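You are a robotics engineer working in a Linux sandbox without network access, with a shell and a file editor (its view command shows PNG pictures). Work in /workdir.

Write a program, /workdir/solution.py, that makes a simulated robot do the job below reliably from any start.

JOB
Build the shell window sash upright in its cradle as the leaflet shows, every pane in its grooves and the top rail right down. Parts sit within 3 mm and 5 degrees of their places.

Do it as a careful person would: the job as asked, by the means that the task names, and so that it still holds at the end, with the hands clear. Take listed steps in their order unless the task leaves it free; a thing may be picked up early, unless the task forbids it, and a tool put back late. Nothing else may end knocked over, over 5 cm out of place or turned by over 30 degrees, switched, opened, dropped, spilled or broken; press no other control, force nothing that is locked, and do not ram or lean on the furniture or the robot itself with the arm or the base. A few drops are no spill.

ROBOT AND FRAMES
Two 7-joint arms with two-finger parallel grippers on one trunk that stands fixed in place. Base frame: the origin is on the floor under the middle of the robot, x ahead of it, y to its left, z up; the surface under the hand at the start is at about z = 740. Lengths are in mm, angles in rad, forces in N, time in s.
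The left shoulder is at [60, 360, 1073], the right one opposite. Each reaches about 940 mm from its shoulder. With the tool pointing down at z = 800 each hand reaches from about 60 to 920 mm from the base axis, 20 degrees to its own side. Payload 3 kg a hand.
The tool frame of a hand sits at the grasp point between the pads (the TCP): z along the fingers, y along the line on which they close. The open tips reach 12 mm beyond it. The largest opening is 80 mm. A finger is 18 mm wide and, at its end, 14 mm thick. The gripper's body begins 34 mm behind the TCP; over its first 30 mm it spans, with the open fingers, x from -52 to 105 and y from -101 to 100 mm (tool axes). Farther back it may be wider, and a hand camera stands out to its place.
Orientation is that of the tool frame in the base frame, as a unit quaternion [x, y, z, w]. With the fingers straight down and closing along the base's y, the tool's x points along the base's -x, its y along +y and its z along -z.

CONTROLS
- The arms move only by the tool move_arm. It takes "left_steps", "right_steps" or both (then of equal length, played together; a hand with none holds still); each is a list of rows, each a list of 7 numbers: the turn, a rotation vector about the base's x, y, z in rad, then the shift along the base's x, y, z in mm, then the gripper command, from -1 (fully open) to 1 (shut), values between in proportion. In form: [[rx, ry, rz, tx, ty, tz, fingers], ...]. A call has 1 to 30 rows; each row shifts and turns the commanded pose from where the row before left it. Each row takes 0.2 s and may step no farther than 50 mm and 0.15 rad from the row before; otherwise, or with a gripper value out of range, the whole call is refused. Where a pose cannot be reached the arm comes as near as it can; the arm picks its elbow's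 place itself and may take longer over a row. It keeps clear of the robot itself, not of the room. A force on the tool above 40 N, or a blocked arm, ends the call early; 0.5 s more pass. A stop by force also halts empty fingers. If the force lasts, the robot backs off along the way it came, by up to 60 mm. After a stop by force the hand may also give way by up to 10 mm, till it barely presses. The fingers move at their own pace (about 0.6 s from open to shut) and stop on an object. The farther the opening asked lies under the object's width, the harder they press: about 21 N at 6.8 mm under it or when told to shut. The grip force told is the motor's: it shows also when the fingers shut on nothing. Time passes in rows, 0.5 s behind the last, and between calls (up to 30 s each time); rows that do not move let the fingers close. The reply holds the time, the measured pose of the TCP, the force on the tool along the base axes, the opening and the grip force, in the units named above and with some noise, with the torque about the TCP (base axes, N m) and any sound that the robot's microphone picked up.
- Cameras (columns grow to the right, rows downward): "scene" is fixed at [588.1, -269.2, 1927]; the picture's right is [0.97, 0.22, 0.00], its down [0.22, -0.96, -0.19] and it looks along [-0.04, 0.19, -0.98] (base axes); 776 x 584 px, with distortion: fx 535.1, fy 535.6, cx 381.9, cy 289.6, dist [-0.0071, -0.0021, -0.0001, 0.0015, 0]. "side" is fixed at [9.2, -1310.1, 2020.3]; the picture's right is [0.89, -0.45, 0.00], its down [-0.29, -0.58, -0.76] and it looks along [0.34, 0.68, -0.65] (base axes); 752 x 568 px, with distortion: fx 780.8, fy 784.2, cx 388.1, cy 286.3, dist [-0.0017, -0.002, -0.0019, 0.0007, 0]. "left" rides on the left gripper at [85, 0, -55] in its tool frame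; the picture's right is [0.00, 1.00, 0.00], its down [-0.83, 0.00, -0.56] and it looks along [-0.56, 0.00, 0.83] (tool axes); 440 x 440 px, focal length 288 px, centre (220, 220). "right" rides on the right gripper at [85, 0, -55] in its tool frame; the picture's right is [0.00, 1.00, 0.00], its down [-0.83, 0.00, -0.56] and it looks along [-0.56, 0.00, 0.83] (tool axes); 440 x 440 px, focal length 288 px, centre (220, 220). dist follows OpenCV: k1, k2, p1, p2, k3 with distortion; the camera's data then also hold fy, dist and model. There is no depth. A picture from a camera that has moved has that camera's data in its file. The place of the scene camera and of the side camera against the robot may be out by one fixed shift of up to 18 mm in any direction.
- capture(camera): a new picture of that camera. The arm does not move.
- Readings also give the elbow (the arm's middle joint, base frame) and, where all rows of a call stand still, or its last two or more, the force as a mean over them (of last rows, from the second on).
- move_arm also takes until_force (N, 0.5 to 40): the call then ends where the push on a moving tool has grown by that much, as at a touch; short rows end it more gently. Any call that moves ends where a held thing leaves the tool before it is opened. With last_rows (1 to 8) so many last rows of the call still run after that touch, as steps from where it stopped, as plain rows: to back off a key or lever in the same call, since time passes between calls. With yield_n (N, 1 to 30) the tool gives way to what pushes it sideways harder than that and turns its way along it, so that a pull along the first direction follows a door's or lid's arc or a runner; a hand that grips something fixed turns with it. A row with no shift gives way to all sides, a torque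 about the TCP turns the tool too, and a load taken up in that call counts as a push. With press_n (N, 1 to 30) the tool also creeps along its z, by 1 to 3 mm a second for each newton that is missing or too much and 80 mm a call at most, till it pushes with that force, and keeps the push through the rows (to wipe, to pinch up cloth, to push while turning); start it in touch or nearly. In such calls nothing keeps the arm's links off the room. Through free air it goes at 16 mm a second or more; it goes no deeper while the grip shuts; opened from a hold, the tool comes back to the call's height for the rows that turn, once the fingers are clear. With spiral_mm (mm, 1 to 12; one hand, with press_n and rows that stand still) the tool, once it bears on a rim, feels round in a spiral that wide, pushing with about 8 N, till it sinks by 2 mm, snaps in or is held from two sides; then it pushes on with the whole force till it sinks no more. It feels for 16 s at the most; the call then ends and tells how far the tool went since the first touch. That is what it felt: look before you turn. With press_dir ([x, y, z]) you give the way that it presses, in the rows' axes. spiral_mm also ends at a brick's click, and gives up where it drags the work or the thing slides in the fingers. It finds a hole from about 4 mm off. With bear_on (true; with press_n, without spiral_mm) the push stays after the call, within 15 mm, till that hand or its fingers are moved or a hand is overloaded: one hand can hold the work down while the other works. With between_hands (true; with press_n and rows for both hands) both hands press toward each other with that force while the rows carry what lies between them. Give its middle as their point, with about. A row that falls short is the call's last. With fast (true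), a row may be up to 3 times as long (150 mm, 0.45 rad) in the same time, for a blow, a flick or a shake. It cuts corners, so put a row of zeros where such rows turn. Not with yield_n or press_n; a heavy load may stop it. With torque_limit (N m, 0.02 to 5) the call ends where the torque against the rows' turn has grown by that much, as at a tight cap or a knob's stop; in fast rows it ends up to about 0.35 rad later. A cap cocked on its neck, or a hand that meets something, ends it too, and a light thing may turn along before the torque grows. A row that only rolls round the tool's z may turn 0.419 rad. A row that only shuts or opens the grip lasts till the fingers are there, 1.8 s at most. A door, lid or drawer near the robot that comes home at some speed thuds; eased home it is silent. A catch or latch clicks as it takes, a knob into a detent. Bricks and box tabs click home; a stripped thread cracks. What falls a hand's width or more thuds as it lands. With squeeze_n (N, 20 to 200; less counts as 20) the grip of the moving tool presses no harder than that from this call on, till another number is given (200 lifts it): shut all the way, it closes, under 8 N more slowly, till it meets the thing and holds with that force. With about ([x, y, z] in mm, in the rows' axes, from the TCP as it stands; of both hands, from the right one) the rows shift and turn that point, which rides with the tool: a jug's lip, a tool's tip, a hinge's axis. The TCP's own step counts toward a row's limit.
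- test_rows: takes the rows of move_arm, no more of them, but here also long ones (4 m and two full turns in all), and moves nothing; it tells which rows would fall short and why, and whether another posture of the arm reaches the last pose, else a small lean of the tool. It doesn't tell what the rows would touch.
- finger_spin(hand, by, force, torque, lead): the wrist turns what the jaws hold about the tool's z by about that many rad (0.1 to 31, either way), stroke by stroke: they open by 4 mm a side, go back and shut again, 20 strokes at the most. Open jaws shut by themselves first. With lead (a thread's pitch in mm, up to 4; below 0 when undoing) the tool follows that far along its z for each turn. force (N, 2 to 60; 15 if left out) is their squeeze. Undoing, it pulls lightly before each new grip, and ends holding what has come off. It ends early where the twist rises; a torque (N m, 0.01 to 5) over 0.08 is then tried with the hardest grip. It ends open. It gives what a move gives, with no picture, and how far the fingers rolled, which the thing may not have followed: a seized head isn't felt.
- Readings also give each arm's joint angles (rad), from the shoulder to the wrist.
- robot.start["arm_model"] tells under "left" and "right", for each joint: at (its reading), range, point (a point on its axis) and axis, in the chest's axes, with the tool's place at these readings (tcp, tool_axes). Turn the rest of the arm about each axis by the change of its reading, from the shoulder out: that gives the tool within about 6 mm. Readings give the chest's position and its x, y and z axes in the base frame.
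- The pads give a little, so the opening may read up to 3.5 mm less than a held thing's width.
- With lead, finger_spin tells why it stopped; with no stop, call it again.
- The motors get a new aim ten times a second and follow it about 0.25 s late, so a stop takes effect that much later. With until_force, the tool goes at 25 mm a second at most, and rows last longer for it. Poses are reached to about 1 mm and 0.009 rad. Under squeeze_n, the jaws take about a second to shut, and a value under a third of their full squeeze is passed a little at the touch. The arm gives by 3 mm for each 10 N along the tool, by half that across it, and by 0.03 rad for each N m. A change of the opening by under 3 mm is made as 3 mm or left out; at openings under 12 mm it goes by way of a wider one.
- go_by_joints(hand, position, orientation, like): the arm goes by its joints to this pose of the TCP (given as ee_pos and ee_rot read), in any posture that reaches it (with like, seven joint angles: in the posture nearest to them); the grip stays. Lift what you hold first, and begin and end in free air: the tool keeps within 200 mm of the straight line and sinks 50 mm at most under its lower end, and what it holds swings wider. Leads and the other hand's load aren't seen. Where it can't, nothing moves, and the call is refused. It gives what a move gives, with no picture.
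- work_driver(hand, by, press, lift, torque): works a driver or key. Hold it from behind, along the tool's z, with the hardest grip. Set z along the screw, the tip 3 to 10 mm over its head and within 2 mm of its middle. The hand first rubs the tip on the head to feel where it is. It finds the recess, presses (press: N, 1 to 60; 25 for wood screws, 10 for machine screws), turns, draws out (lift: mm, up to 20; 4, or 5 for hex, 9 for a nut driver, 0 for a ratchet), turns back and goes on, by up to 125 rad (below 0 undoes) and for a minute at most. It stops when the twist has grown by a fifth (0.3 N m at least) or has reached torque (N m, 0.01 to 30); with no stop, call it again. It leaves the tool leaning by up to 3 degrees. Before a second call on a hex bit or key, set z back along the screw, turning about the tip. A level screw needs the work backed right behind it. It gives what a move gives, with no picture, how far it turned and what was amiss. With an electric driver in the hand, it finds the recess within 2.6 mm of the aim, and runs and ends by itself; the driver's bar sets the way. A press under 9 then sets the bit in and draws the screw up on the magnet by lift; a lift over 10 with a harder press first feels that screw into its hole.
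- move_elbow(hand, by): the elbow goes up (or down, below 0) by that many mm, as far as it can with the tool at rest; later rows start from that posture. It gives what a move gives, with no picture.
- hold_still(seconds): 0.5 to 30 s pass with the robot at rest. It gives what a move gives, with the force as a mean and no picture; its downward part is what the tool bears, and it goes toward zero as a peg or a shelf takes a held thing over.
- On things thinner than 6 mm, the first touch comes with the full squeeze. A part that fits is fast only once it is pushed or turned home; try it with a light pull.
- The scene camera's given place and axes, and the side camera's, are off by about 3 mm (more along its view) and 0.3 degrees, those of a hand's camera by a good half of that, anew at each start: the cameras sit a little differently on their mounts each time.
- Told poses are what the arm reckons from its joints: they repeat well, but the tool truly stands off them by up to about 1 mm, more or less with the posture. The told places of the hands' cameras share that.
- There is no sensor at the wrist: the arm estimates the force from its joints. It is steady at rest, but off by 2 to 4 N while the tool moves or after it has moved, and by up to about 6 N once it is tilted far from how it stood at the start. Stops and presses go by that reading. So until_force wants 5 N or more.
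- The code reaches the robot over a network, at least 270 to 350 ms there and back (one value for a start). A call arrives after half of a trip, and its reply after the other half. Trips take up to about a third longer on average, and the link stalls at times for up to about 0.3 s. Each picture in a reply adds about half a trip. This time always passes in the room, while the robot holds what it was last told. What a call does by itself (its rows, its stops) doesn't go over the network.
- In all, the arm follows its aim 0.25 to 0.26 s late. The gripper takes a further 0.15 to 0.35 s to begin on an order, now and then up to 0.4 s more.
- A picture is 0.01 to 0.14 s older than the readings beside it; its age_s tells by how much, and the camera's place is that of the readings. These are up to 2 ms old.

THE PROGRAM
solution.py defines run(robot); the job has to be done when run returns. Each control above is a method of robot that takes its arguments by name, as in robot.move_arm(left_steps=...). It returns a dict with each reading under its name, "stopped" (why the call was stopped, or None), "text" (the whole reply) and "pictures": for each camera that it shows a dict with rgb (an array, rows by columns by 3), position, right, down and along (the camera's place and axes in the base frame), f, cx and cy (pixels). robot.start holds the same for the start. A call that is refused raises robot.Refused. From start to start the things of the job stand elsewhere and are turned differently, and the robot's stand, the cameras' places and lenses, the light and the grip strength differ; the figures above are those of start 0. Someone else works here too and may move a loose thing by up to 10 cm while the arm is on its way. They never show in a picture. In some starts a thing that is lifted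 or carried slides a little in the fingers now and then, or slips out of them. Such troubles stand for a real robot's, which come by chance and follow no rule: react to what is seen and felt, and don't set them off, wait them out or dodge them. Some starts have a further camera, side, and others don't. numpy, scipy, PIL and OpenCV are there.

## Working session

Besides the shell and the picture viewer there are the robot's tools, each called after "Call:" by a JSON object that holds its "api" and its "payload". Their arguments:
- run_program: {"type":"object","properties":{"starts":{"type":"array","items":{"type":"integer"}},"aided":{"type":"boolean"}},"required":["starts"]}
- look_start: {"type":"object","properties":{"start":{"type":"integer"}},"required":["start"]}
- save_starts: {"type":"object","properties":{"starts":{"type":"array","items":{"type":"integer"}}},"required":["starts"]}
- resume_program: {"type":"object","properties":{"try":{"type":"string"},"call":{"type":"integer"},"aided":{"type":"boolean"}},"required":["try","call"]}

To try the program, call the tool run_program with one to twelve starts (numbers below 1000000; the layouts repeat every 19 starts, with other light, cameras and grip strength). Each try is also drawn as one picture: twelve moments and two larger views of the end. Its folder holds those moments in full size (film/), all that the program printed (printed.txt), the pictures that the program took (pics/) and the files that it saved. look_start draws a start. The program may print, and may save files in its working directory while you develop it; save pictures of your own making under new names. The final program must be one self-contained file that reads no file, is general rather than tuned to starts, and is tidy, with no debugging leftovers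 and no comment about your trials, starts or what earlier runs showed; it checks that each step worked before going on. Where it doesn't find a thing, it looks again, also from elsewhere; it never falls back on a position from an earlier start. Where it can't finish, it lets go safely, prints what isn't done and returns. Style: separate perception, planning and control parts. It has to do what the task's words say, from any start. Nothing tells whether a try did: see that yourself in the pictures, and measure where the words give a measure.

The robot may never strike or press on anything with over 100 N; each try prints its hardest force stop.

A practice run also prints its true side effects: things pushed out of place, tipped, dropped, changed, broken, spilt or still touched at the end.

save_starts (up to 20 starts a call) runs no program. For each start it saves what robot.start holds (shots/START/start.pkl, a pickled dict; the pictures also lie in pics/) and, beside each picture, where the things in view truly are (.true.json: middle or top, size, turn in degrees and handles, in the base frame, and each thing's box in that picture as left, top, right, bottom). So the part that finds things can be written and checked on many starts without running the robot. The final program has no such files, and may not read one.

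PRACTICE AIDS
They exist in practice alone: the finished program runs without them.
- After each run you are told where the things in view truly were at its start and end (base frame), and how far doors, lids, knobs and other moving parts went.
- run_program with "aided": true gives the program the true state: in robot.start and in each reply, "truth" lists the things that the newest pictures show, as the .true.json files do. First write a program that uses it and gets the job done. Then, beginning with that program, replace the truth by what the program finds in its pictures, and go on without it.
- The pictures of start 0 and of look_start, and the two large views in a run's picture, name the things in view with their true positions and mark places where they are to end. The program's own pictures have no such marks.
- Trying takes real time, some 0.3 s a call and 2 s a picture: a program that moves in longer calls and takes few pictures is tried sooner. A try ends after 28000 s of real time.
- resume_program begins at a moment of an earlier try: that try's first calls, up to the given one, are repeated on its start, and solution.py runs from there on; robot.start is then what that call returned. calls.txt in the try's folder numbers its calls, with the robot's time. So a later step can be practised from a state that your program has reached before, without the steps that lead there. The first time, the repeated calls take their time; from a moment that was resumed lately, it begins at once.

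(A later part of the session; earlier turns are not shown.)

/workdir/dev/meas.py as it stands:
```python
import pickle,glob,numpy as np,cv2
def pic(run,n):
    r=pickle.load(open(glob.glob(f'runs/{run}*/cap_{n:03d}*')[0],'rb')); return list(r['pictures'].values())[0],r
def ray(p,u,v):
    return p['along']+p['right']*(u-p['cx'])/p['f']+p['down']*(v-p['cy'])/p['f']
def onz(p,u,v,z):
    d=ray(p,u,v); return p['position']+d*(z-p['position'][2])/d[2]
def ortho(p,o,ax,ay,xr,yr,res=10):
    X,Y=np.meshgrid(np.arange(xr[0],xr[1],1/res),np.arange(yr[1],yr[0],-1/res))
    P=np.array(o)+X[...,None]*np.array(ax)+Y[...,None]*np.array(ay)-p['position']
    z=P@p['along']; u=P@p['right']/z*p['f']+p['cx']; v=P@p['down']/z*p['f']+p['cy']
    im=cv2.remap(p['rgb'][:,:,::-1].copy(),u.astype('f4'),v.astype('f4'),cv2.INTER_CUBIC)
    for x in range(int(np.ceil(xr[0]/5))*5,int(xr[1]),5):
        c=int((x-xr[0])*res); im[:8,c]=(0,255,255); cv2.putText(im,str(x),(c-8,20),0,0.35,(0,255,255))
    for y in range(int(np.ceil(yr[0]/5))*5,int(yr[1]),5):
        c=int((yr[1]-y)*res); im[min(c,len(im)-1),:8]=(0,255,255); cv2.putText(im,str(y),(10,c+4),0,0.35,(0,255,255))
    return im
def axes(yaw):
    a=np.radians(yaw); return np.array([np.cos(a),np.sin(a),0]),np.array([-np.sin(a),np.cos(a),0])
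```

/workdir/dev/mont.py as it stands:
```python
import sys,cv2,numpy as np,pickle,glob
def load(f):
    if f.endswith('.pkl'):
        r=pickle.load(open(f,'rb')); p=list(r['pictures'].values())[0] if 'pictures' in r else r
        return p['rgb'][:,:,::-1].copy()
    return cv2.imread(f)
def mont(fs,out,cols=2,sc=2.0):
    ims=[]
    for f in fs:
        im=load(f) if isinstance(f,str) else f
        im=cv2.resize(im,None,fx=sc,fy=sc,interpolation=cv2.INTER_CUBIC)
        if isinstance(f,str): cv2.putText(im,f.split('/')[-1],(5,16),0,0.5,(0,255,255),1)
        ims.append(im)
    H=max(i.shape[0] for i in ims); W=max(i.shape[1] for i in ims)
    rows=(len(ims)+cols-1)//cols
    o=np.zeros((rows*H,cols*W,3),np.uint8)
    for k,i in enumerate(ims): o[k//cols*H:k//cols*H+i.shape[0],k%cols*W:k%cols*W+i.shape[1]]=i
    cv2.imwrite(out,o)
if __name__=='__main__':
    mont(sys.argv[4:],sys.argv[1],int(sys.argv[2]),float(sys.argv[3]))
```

Call:
{"api": "run_program", "payload": {"starts": [0], "aided": true}}

```text
start 0: the program ran to its end; ended at 130 s after 77 calls; force stops 5, the hardest at 52 N; side effects: sash pane is still touched; picture: runs/004_start0/film.png
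truly, at the start (base frame, mm): sash rail middle [455.0, 10.0, 754.0], turned -87.0 degrees; sash rail middle [663.0, -50.0, 754.0], turned -88.0 degrees; sash stile middle [385.0, -195.0, 753.0], turned 96.0 degrees; sash mullion middle [586.0, -380.0, 748.0], turned -65.0 degrees; sash mullion middle [879.0, -366.0, 748.0], turned 107.0 degrees; sash mullion middle [759.0, -353.0, 748.0], turned -96.0 degrees; sash stile middle [484.0, -345.0, 753.0], turned -79.0 degrees; shell pane middle [415.0, 368.0, 779.0], turned -73.0 degrees; shell pane middle [441.0, 284.0, 779.0], turned -73.0 degrees; shell pane middle [469.0, 384.0, 779.0], turned -73.0 degrees; shell pane middle [494.0, 300.0, 779.0], turned -73.0 degrees; shell pane middle [522.0, 400.0, 779.0], turned -73.0 degrees; shell pane middle [548.0, 316.0, 779.0], turned -73.0 degrees; shell pane middle [576.0, 417.0, 779.0], turned -73.0 degrees; shell pane middle [601.0, 332.0, 779.0], turned -73.0 degrees; short bar middle [774.0, 39.0, 747.0], turned 158.0 degrees
truly, at the end (base frame, mm): sash rail middle [455.0, 10.0, 754.0], turned -87.0 degrees; sash rail middle [663.0, -50.0, 754.0], turned -88.0 degrees; sash stile middle [385.0, -195.0, 753.0], turned 96.0 degrees; sash mullion middle [601.0, -410.0, 748.0], turned -66.0 degrees; sash mullion middle [879.0, -366.0, 748.0], turned 107.0 degrees; sash mullion middle [761.0, -371.0, 748.0], turned -100.0 degrees; sash stile middle [484.0, -345.0, 753.0], turned -79.0 degrees; shell pane middle [415.0, 368.0, 779.0], turned -73.0 degrees; shell pane middle [441.0, 284.0, 779.0], turned -73.0 degrees; shell pane middle [469.0, 384.0, 779.0], turned -73.0 degrees; shell pane middle [499.0, 140.0, 951.0], turned -90.0 degrees; shell pane middle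 [522.0, 400.0, 779.0], turned -73.0 degrees; shell pane middle [548.0, 316.0, 779.0], turned -73.0 degrees; shell pane middle [576.0, 417.0, 779.0], turned -73.0 degrees; shell pane middle [601.0, 332.0, 779.0], turned -73.0 degrees; short bar middle [774.0, 39.0, 747.0], turned 158.0 degrees
1.0 21.0
stopped stopped in row 7 (left hand): the force on the tool passed its limit at 51 N (the readings are from after the stop) (hand on the other arm); the commanded pose is now the measured one
off [  8.3 -28.1   3.2]
off [ 3.2 15.1 -4. ]
[{'name': 'sash rail', 'centre': [455.0, 10.0, 754.0], 'size': [352.0, 26.0, 28.0], 'yaw': -87.0, 'tilt': 0, 'foot_top_z': [740.0, 768.0]}, {'name': 'sash rail', 'centre': [663.0, -50.0, 754.0], 'size': [352.0, 26.0, 28.0], 'yaw': -88.0, 'tilt': 0, 'foot_top_z': [740.0, 768.0]}, {'name': 'sash stile', 'centre': [385.0, -195.0, 753.0], 'size': [187.0, 26.0, 26.0], 'yaw': 96.0, 'tilt': 0, 'foot_top_z': [740.0, 766.0]}, {'name': 'sash mullion', 'centre': [601.0, -410.0, 748.0], 'size': [187.0, 20.0, 16.0], 'yaw': -66.0, 'tilt': 0, 'foot_top_z': [740.0, 756.0]}, {'name': 'sash mullion', 'centre': [879.0, -366.0, 748.0], 'size': [187.0, 20.0, 16.0], 'yaw': 107.0, 'tilt': 0, 'foot_top_z': [740.0, 756.0]}, {'name': 'sash mullion', 'centre': [761.0, -371.0, 748.0], 'size': [187.0, 20.0, 16.0], 'yaw': -100.0, 'tilt': 0, 'foot_top_z': [740.0, 756.0]}, {'name': 'sash stile', 'centre': [484.0, -345.0, 753.0], 'size': [187.0, 26.0, 26.0], 'yaw': -79.0, 'tilt': 0, 'foot_top_z': [740.0, 766.0]}, {'name': 'shell pane', 'centre': [415.0, 368.0, 779.0], 'size': [66.0, 66.0, 1.0], 'yaw': -73.0, 'tilt': 88, 'foot_top_z': [746.0, 812.0]}, {'name': 'shell pane', 'centre': [441.0, 284.0, 779.0], 'size': [66.0, 66.0, 1.0], 'yaw': -73.0, 'tilt': 88, 'foot_top_z': [746.0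, 812.0]}, {'name': 'shell pane', 'centre': [469.0, 384.0, 779.0], 'size': [66.0, 66.0, 1.0], 'yaw': -73.0, 'tilt': 88, 'foot_top_z': [746.0, 812.0]}, {'name': 'shell pane', 'centre': [499.0, 140.0, 951.0], 'size': [66.0, 66.0, 1.0], 'yaw': -90.0, 'tilt': 90, 'foot_top_z': [918.0, 984.0]}, {'name': 'shell pane', 'centre': [522.0, 400.0, 779.0], 'size': [66.0, 66.0, 1.0], 'yaw': -73.0, 'tilt': 88, 'foot_top_z': [746.0, 812.0]}, {'name': 'shell pane', 'centre': [548.0, 316.0, 779.0], 'size': [66.0, 66.0, 1.0], 'yaw': -73.0, 'tilt': 88, 'foot_top_z': [746.0, 812.0]}, {'name': 'shell pane', 'centre': [576.0, 417.0, 779.0], 'size': [66.0, 66.0, 1.0], 'yaw': -73.0, 'tilt': 88, 'foot_top_z': [746.0, 812.0]}, {'name': 'shell pane', 'centre': [601.0, 332.0, 779.0], 'size': [66.0, 66.0, 1.0], 'yaw': -73.0, 'tilt': 88, 'foot_top_z': [746.0, 812.0]}, {'name': 'short bar', 'centre': [774.0, 39.0, 747.0], 'size': [65.0, 20.0, 14.0], 'yaw': 158.0, 'tilt': 0, 'foot_top_z': [740.0, 754.0]}]
```

```bash
cd /workdir; R=runs/004_start0; cut -c1-900 $R/printed.txt | head -40; python3 dev/mont.py v/a.png 4 1.05 $R/cap_00* $R/cap_01[0-5]*;
```

```text
{'stopped': None, 'text': 'right hand would fall short: row 2, 3 (row 2: the arm is stretched; short by 41.0 mm and 0.0 rad; no clear posture reaches the last pose from here; it does with the tool turned by [0.209, -0.471, 0.0] rad about the base axes)', 'right hand would fall short': 'row 2, 3 (row 2: the arm is stretched; short by 41.0 mm and 0.0 rad; no clear posture reaches the last pose from here; it does with the tool turned by [0.209, -0.471, 0.0] rad about the base axes)', 'truth': [{'name': 'sash rail', 'centre': [455.0, 10.0, 754.0], 'size': [352.0, 26.0, 28.0], 'yaw': -87.0, 'tilt': 0, 'foot_top_z': [740.0, 768.0]}, {'name': 'sash rail',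 'centre': [663.0, -50.0, 754.0], 'size': [352.0, 26.0, 28.0], 'yaw': -88.0, 'tilt': 0, 'foot_top_z': [740.0, 768.0]}, {'name': 'sash stile', 'centre': [385.0, -195.0, 753.0], 'size': [187.0, 26.0, 26.0], 'yaw': 96.0, 'tilt': 0, 'foot_top_z': [
every row is in reach
16.0 None [491.6, -385.6, 757.1] [1.2, -0.7, 0.5] [0.0, 0.12, 0.05] 25.9 20.9
19.5 None [492.1, -386.0, 879.7] [-1.3, 0.4, 0.4] [-0.09, -0.3, 0.14] 25.9 20.7
stopped stopped in row 12 (left hand): the force on the tool passed its limit at 51 N (the readings are from after the stop) (hand on the other arm); the commanded pose is now the measured one
off [ -0.8 -30.6  -3.4]
45.5 None [603.0, -416.2, 755.7] [-1.1, 0.6, 1.9] [-0.07, -0.16, 0.08] 19.7 21.2
48.9 None [602.9, -416.0, 880.3] [-0.7, -0.9, 1.2] [0.1, -0.21, 0.1] 19.7 20.9
stopped stopped in row 15 (left hand): the force on the tool passed its limit at 49 N (the readings are from after the stop) (hand on the other arm); the commanded pose is now the measured one
off [ -5.6 -14.1  -3.3]
79.5 None [758.7, -225.4, 754.5] [1.2, 0.4, 2.7] [0.05, 0.03, 0.06] 19.7 21.2
83.1 None [758.8, -225.2, 881.0] [-0.9, -0.9, 0.9] [0.03, -0.07, 0.0] 19.7 21.5
stopped stopped in row 4 (left hand): the force on the tool passed its limit at 52 N (the readings are from after the stop) (hand on the other arm); the commanded pose is now the measured one
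off [  2.8 -33.2  -0.7]
stopped stopped in row 3 (right hand): the force on the tool passed its limit at 40 N (the readings are from after the stop); the commanded pose is now the measured one
off [ 0.8 -2.   0.2]
off [27.7 56.9  0.2]
112.1 None [493.9, 299.9, 807.4] [-0.8, -0.9, 1.1] [-0.05, 0.09, -0.02] 1.0 21.0
stopped stopped in row 7 (left hand): the force on the tool passed its limit at 51 N (the readings are from after the stop) (hand on the other arm); the commanded pose is now the measured one
off [  8.3 -28.1   3.2]
off [ 3.2 15.1 -4. ]
[{'name': 'sash rail', 'centre': [455.0, 10.0, 754.0], 'size': [352.0, 26.0, 28.0], 'yaw': -87.0, 'tilt': 0, 'foot_top_z': [740.0, 768.0]}, {'name': 'sash rail', 'centre': [663.0, -50.0, 754.0], 'size': [352.0, 26.0, 28.0], 'yaw': -88.0, 'tilt': 0, 'foot_top_z': [740.0, 768.0]}, {'name': 'sash stile', 'centre': [385.0, -195.0, 753.0], 'size': [187.0, 26.0, 26.0], 'yaw': 96.0, 'tilt': 0, 'foot_top_z': [740.0, 766.0]}, {'name': 'sash mullion', 'centre': [601.0, -410.0, 748.0], 'size': [187.0, 20.0, 16.0], 'yaw': -66.0, 'tilt': 0, 'foot_top_z': [740.0, 756.0]}, {'name': 'sash mullion', 'centre': [879.0, -366.0, 748.0], 'size': [187.0, 20.0, 16.0], 'yaw': 107.0, 'tilt': 0, 'foot_top_z': [740.0, 756.0]}, {'name': 'sash mullion', 'centre': [761.0, -371.0, 748.0], 'size': [187.0, 20.0, 16.0], 'yaw': -100.0, 'tilt': 0, 'foot_top_z': [740.0, 756.0]}, {'name': 'sash stile', 'centre': [484.0, -345.
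```

View /workdir/v/a.png

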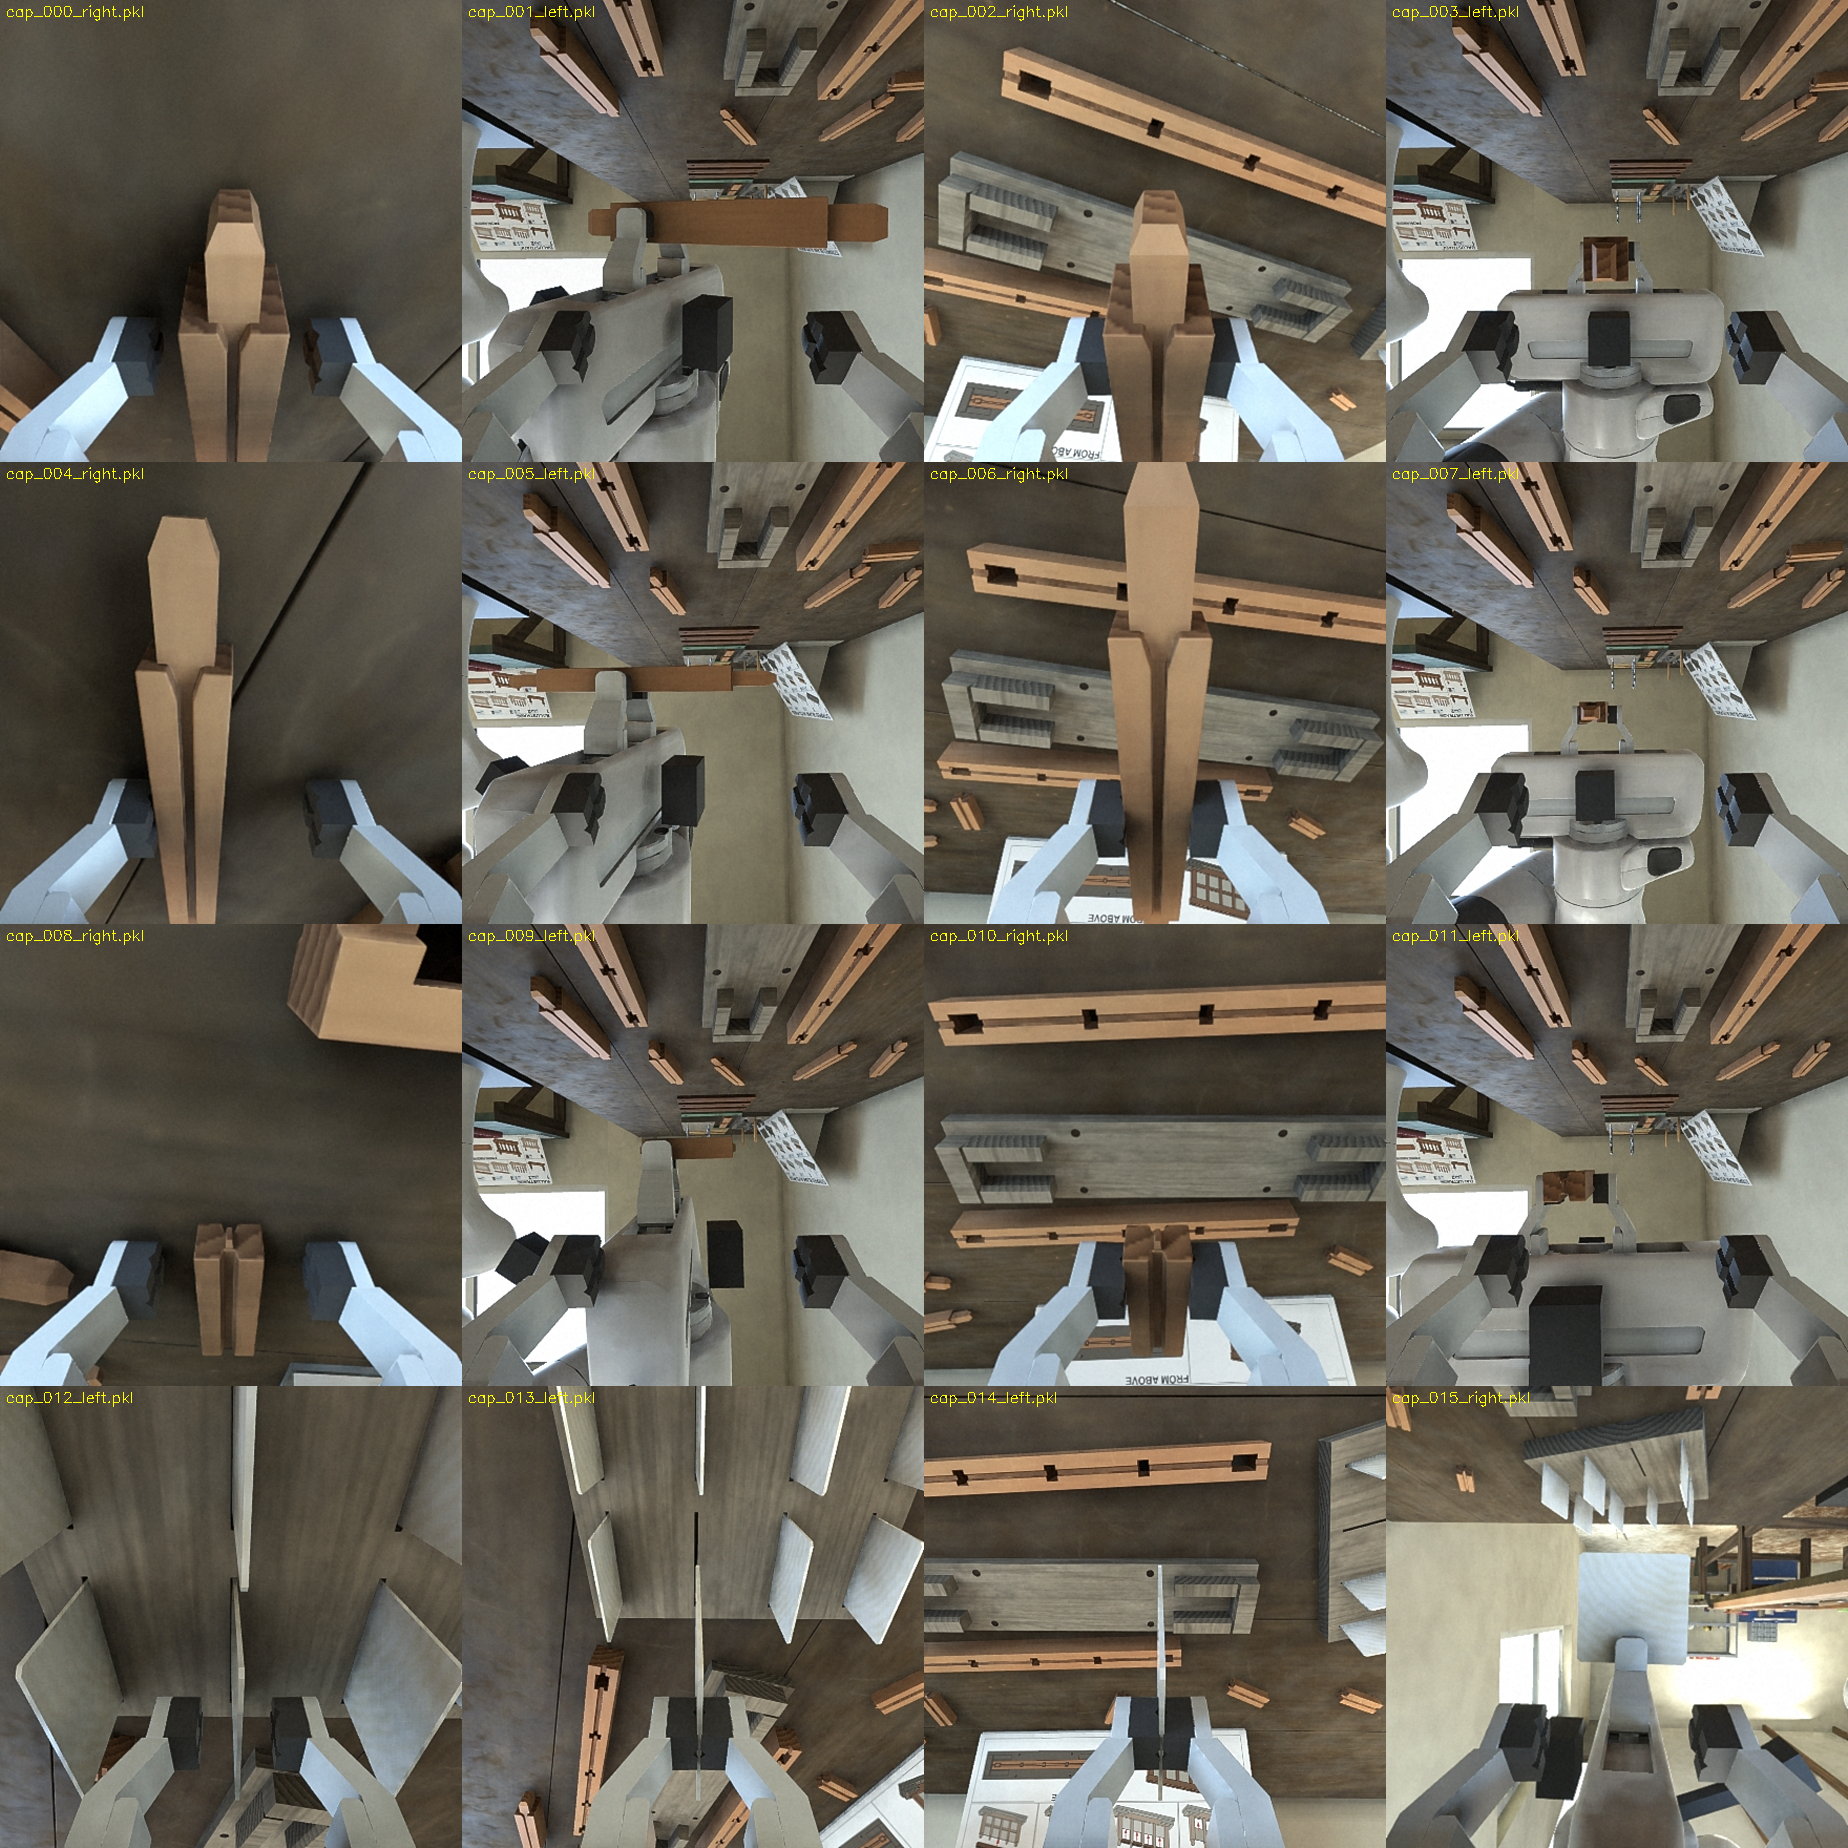

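```bash
cd /workdir; python3 - <<'EOF'
import sys; sys.path.insert(0,'dev')
from meas import *
from mont import mont
from scipy.spatial.transform import Rotation as Rot
def tool(r,h): return np.array(r[h+'_ee_pos']),Rot.from_quat(r[h+'_ee_rot']).as_matrix()
ims=[]
p,r=pic('004',1); t,R=tool(r,'right')
ims.append(ortho(p,t+R[:,1]*6,-R[:,0],-R[:,2],(85,145),(-24,16),10))
p,r=pic('004',3); t,R=tool(r,'right')
ims.append(ortho(p,t-R[:,0]*107,R[:,1],-R[:,2],(-30,30),(-24,16),10))
p,r=pic('004',5); t,R=tool(r,'right')
ims.append(ortho(p,t+R[:,1]*6,-R[:,0],-R[:,2],(50,110),(-24,16),10))
p,r=pic('004',7); t,R=tool(r,'right')
ims.append(ortho(p,t-R[:,0]*72,R[:,1],-R[:,2],(-30,30),(-24,16),10))
p,r=pic('004',9); t,R=tool(r,'right')
ims.append(ortho(p,t+R[:,1]*5,-R[:,0],-R[:,2],(-15,45),(-24,16),10))
p,r=pic('004',11); t,R=tool(r,'right')
ims.append(ortho(p,t-R[:,0]*41,R[:,1],-R[:,2],(-30,30),(-24,16),10))
ims=[np.clip((i/255.)**0.7*270,0,255).astype('u1') for i in ims]
p,r=pic('004',15); t,R=tool(r,'left')
a=ortho(p,t,-R[:,0],-R[:,2],(-45,45),(-70,20),6.6)
p,r=pic('003',18); t,R=tool(r,'right')
b=ortho(p,t,-R[:,0],-R[:,2],(-120,80),(-20,180),3)
p,r=pic('003',20); t,R=tool(r,'right')
c=ortho(p,t,R[:,1],-R[:,2],(-110,110),(-20,200),2.7)
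mont(ims,'v/a.png',3,1); mont([a,b,c],'v/b.png',3,1)
cv2.imwrite('v/a.png',np.vstack([cv2.imread('v/a.png'),cv2.imread('v/b.png')[:,:1800]]))
EOF
```

```text
Traceback (most recent call last):
  File "<stdin>", line 7, in <module>
  File "<stdin>", line 5, in tool
KeyError: 'right_ee_pos'
```

View /workdir/v/a.png

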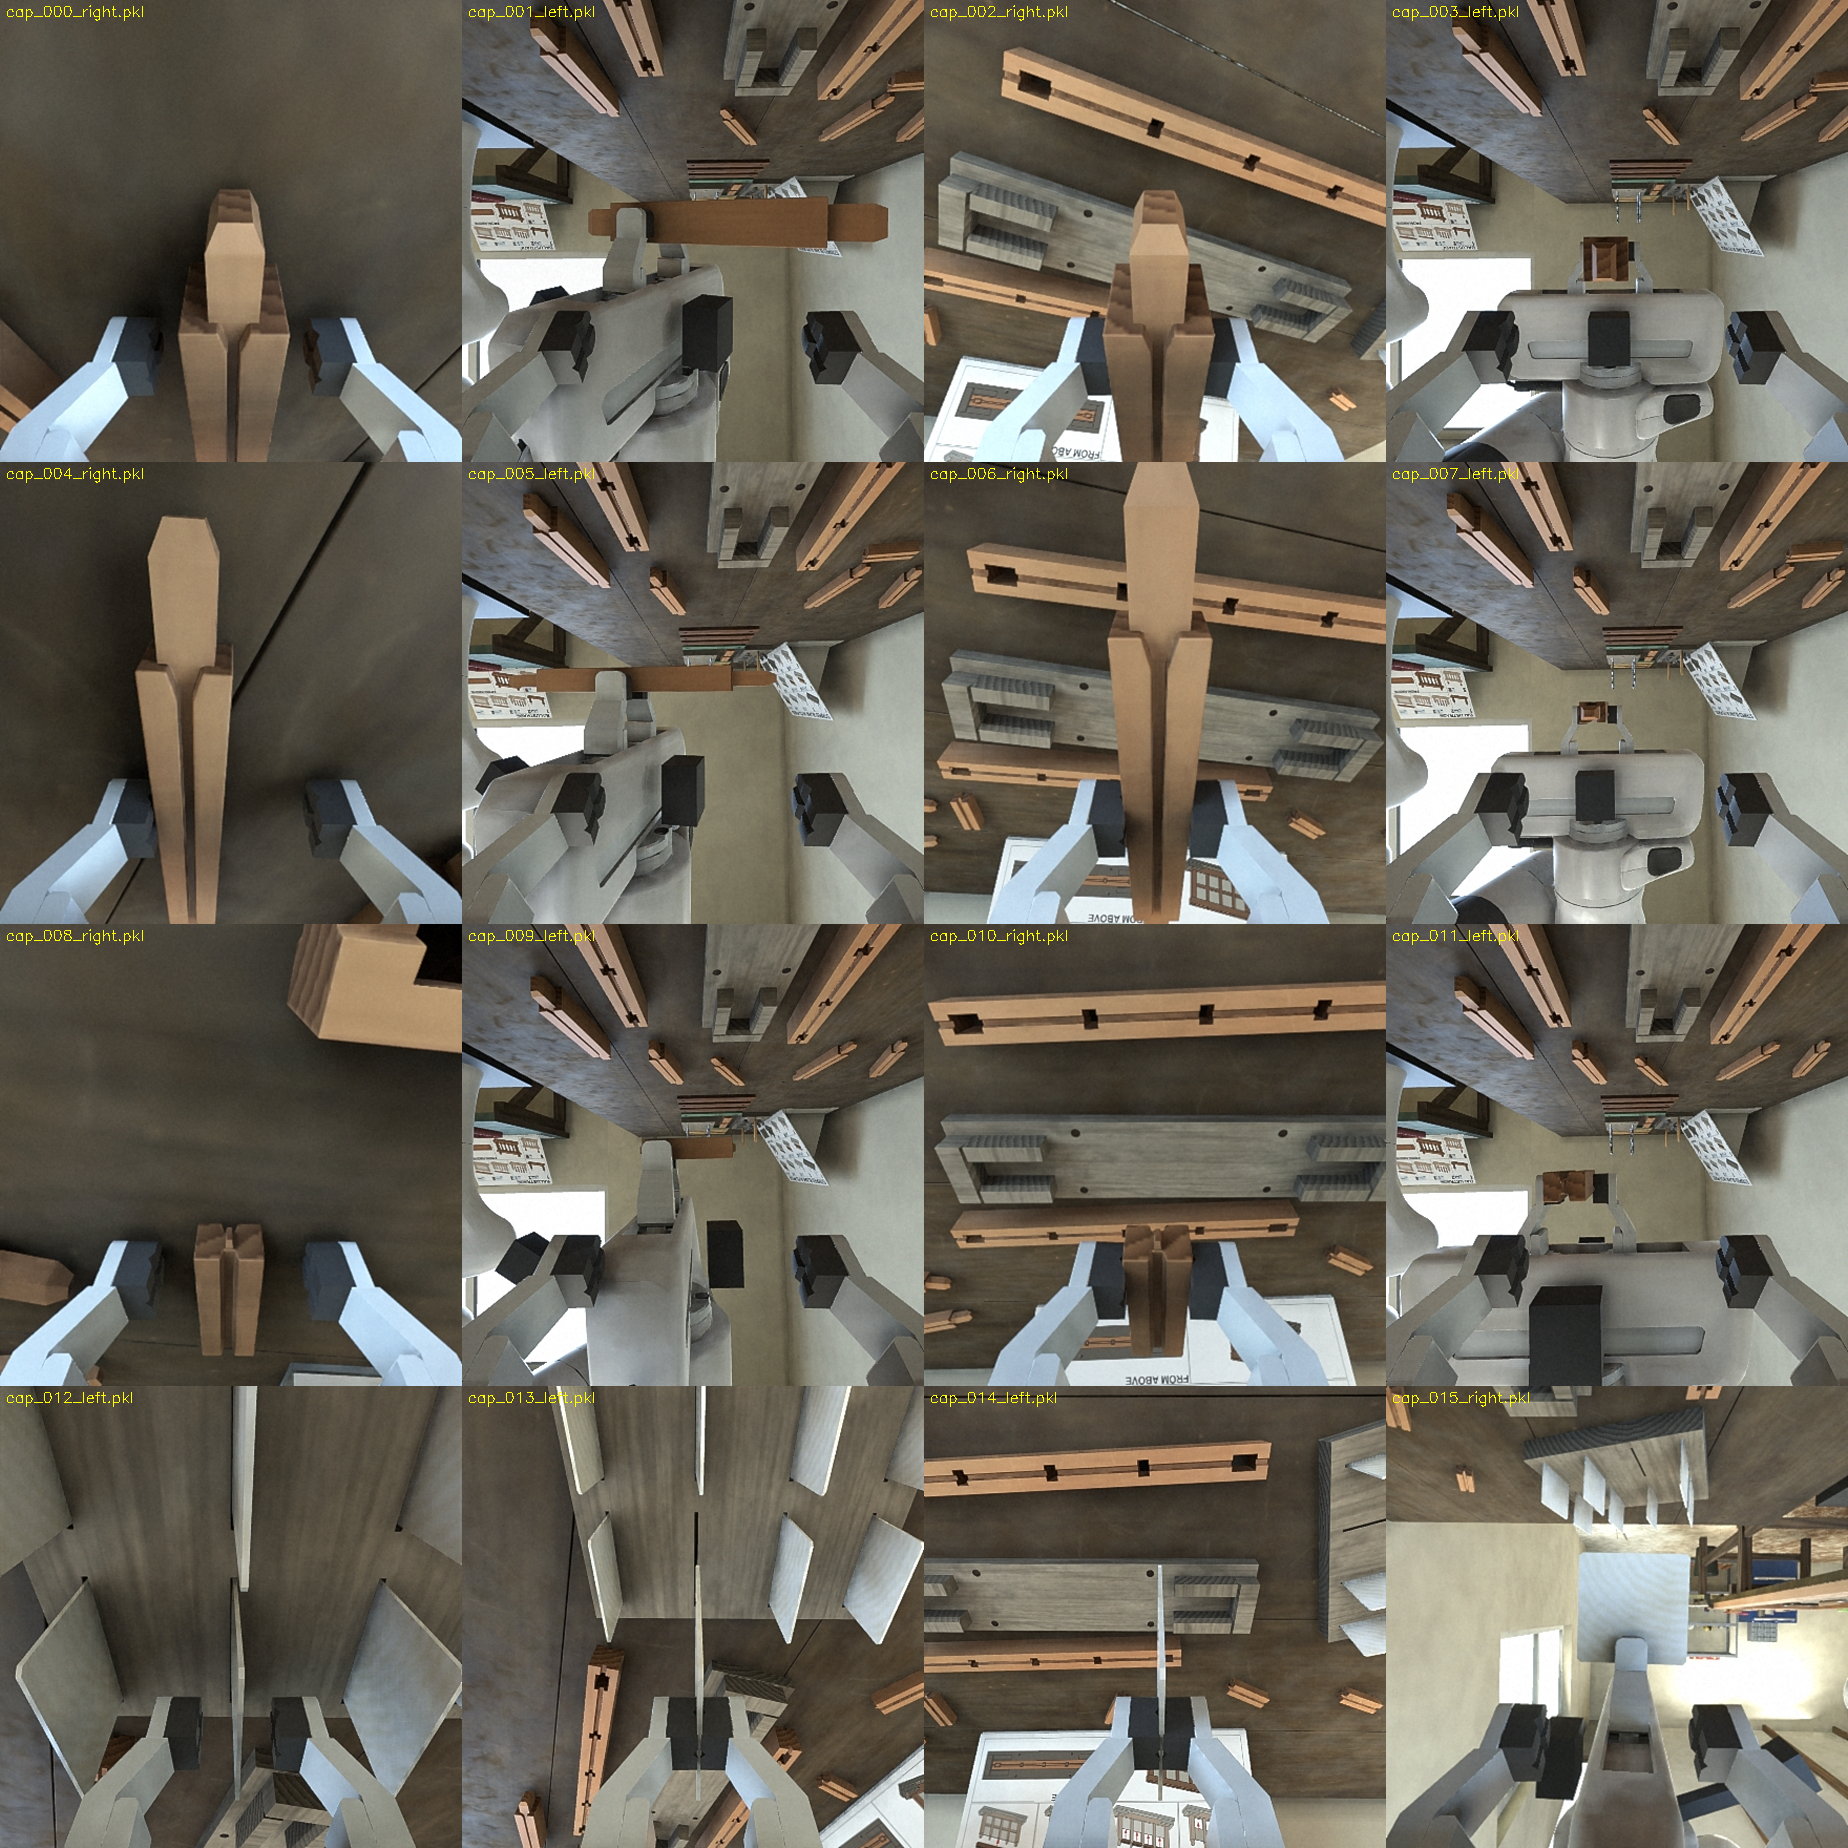

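```bash
cd /workdir; python3 - <<'EOF'
import sys; sys.path.insert(0,'dev')
from meas import *
from mont import mont
from scipy.spatial.transform import Rotation as Rot
p,r=pic('004',1); print(r.keys(), r['text'])
DOWN=Rot.from_quat([0,1,0,0])
def T(p,yaw): return np.array(p,float),(Rot.from_euler('z',yaw,degrees=True)*DOWN).as_matrix()
def tool(n):
    p,r=pic('004',n); C=np.array([[0,1,0],[-0.828,0,-0.5607],[-0.5607,0,0.828]]).T
    R=np.array([p['right'],p['down'],p['along']]).T@C.T
    return p['position']-R@[85,0,-55],R
ims=[]
p,r=pic('004',1); t,R=tool(2)
ims.append(ortho(p,t+R[:,1]*6,-R[:,0],-R[:,2],(85,145),(-24,16),10))
p,r=pic('004',3); t,R=T([500,-140,950],90)
ims.append(ortho(p,t-R[:,0]*107,R[:,1],-R[:,2],(-30,30),(-24,16),10))
p,r=pic('004',5); t,R=tool(6)
ims.append(ortho(p,t+R[:,1]*6,-R[:,0],-R[:,2],(50,110),(-24,16),10))
p,r=pic('004',7); t,R=T([500,-140,950],90)
ims.append(ortho(p,t-R[:,0]*72,R[:,1],-R[:,2],(-30,30),(-24,16),10))
p,r=pic('004',9); t,R=tool(10)
ims.append(ortho(p,t+R[:,1]*5,-R[:,0],-R[:,2],(-15,45),(-24,16),10))
p,r=pic('004',11); t,R=T([500,-5,950],90)
ims.append(ortho(p,t-R[:,0]*41,R[:,1],-R[:,2],(-30,30),(-24,16),10))
ims=[np.clip((i/255.)**0.7*270,0,255).astype('u1') for i in ims]
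p,r=pic('004',15); t,R=tool(14)
a=ortho(p,t,-R[:,0],-R[:,2],(-45,45),(-70,20),6.6)
p,r=pic('003',18); t,R=T([500,-150,1000],0)
b=ortho(p,t,-R[:,0],-R[:,2],(-120,80),(-20,180),3)
p,r=pic('003',20); t,R=T([500,-150,1000],90)
c=ortho(p,t,R[:,1],-R[:,2],(-110,110),(-20,200),2.7)
mont(ims,'v/a.png',3,1); mont([a,b,c],'v/b.png',3,1)
cv2.imwrite('v/a.png',np.vstack([cv2.imread('v/a.png'),cv2.imread('v/b.png')[:,:1800]]))
EOF
```

```text
dict_keys(['stopped', 'text', 'taken', 'truth', 'pictures']) taken
```

View /workdir/v/a.png

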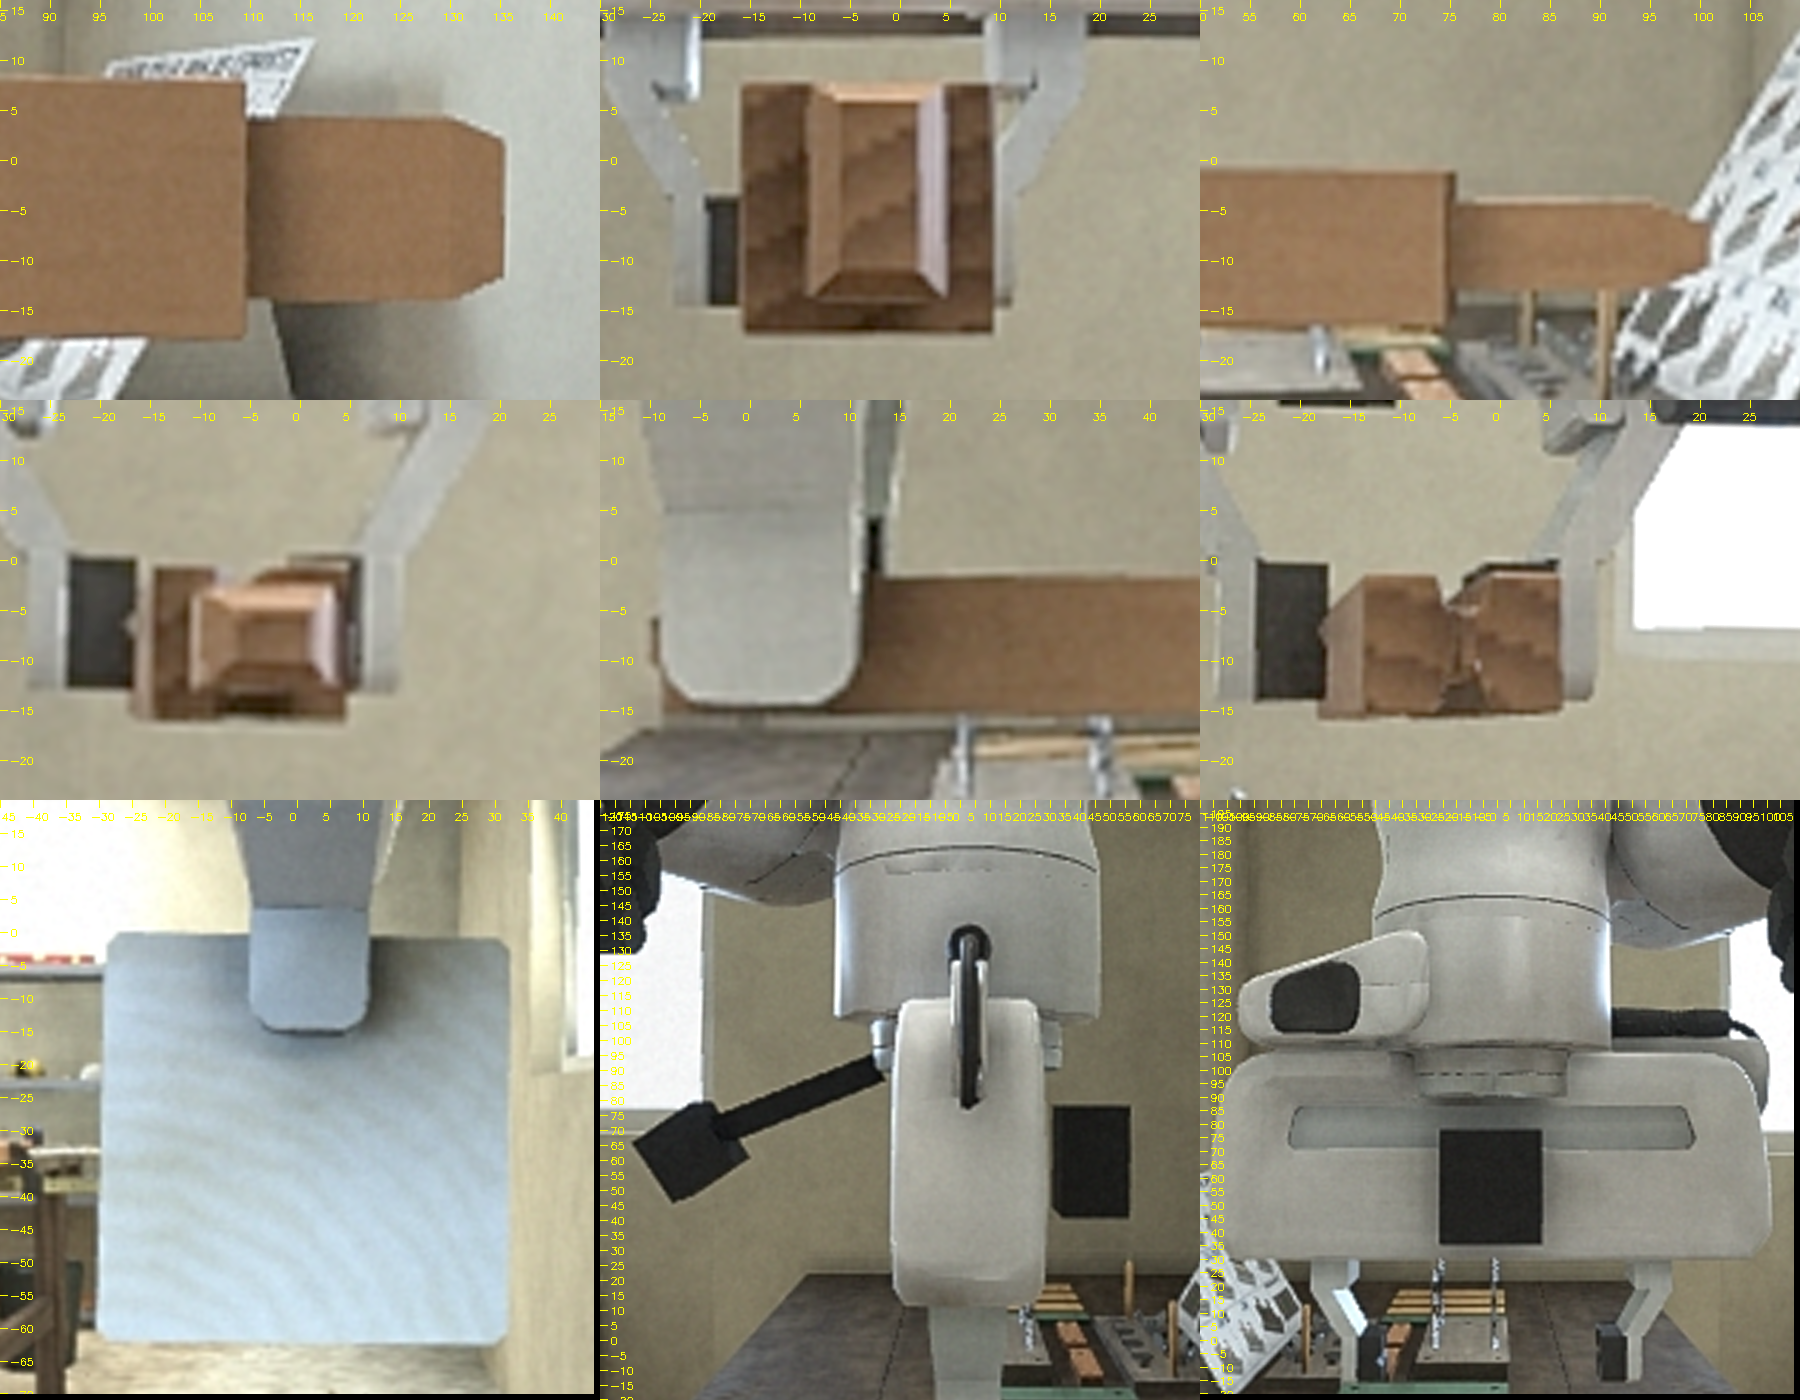

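```bash
cd /workdir; python3 - <<'EOF'
import sys; sys.path.insert(0,'dev')
from meas import *
from mont import mont
# cradle corners by hand
p,_=pic('003',4)
def px(x,y,ox,oy): return ((x-ox)/1.4,(y-oy)/1.4)
p3,_=pic('003',3); p5,_=pic('003',5)
def tri(obs):
    A=np.zeros((3,3));b=np.zeros(3)
    for p,uv in obs:
        d=ray(p,*uv); d/=np.linalg.norm(d); M=np.eye(3)-np.outer(d,d); A+=M; b+=M@p['position']
    return np.linalg.solve(A,b).round(1)
print('base corner near', tri([(p3,px(190,779,0,616)),(p,px(1052,776,616,616))]))
print('end block outer top near', tri([(p3,px(185,862,0,616)),(p,px(1014,812,616,616))]))
print('end block inner top near', tri([(p3,px(271,863,0,616)),(p,px(1000,894,616,616))]))
print('side block top outer end', tri([(p3,px(287,863,0,616)),(p,px(999,906,616,616))]))
print('side block top outer inner end', tri([(p3,px(571,864,0,616)),(p,px(982,1072,616,616))]))
print('side block top inner', tri([(p3,px(289,918,0,616)),(p,px(941,906,616,616))]))
print('far side block top inner', tri([(p3,px(291,1016,0,616)),(p,px(798,903,616,616))]))
print('far side block chamfer', tri([(p3,px(291,995,0,616)),(p,px(817,896,616,616))]))
print('base far corner', onz(p,*px(695,772,616,616),750))
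import pickle
r=pickle.load(open('shots/0/start.pkl','rb'))['pictures']['right']
a=ortho(r,[570,-40,750],[0,1,0],[-1,0,0],(-230,230),(-60,60),4)
p,_=pic('003',14)
b=ortho(p,[508,350,760],*axes(-73),(-115,115),(-115,115),3.2)
p,_=pic('003',17)
b2=ortho(p,[508,350,760],*axes(-73),(-115,115),(-115,115),3.2)
cv2.imwrite('v/a.png',np.vstack([a[:,:1840],np.hstack([b,b2,np.zeros((b.shape[0],1840-2*b.shape[1],3),'u1')])]))
for s in range(19):
    d=pickle.load(open(f'shots/{s}/start.pkl','rb'))['pictures']
    print(s,[(d[h]['f'],d[h]['cx'],d[h]['cy'],d[h]['rgb'].shape[:2],'dist' in d[h]) for h in('left','right')])
EOF
```

```text
base corner near [ 539.1 -199.3  755.3]
end block outer top near [ 551.5 -197.4  775.2]
end block inner top near [ 551.9 -178.6  775.2]
side block top outer end [ 551.9 -175.2  775.1]
side block top outer inner end [ 550.9 -115.3  777.2]
side block top inner [ 565.5 -175.3  775.7]
far side block top inner [ 598.7 -175.5  775.1]
far side block chamfer [ 595.  -175.4  771. ]
base far corner [ 626.34612034 -199.17415643  750.        ]
0 [(288.5, 220.0, 220.0, (440, 440), False), (288.5, 220.0, 220.0, (440, 440), False)]
1 [(288.5, 220.0, 220.0, (440, 440), False), (288.5, 220.0, 220.0, (440, 440), False)]
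2 [(288.5, 220.0, 220.0, (440, 440), False), (288.5, 220.0, 220.0, (440, 440), False)]
3 [(288.5, 220.0, 220.0, (440, 440), False), (288.5, 220.0, 220.0, (440, 440), False)]
4 [(288.5, 220.0, 220.0, (440, 440), False), (288.5, 220.0, 220.0, (440, 440), False)]
5 [(288.5, 220.0, 220.0, (440, 440), False), (288.5, 220.0, 220.0, (440, 440), False)]
6 [(288.5, 220.0, 220.0, (440, 440), False), (288.5, 220.0, 220.0, (440, 440), False)]
7 [(288.5, 220.0, 220.0, (440, 440), False), (288.5, 220.0, 220.0, (440, 440), False)]
8 [(288.5, 220.0, 220.0, (440, 440), False), (288.5, 220.0, 220.0, (440, 440), False)]
9 [(288.5, 220.0, 220.0, (440, 440), False), (288.5, 220.0, 220.0, (440, 440), False)]
10 [(288.5, 220.0, 220.0, (440, 440), False), (288.5, 220.0, 220.0, (440, 440), False)]
11 [(288.5, 220.0, 220.0, (440, 440), False), (288.5, 220.0, 220.0, (440, 440), False)]
12 [(288.5, 220.0, 220.0, (440, 440), False), (288.5, 220.0, 220.0, (440, 440), False)]
13 [(288.5, 220.0, 220.0, (440, 440), False), (288.5, 220.0, 220.0, (440, 440), False)]
14 [(288.5, 220.0, 220.0, (440, 440), False), (288.5, 220.0, 220.0, (440, 440), False)]
15 [(288.5, 220.0, 220.0, (440, 440), False), (288.5, 220.0, 220.0, (440, 440), False)]
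16 [(288.5, 220.0, 220.0, (440, 440), False), (288.5, 220.0, 220.0, (440, 440), False)]
17 [(288.5, 220.0, 220.0, (440, 440), False), (288.5, 220.0, 220.0, (440, 440), False)]
18 [(288.5, 220.0, 220.0, (440, 440), False), (288.5, 220.0, 220.0, (440, 440), False)]
```

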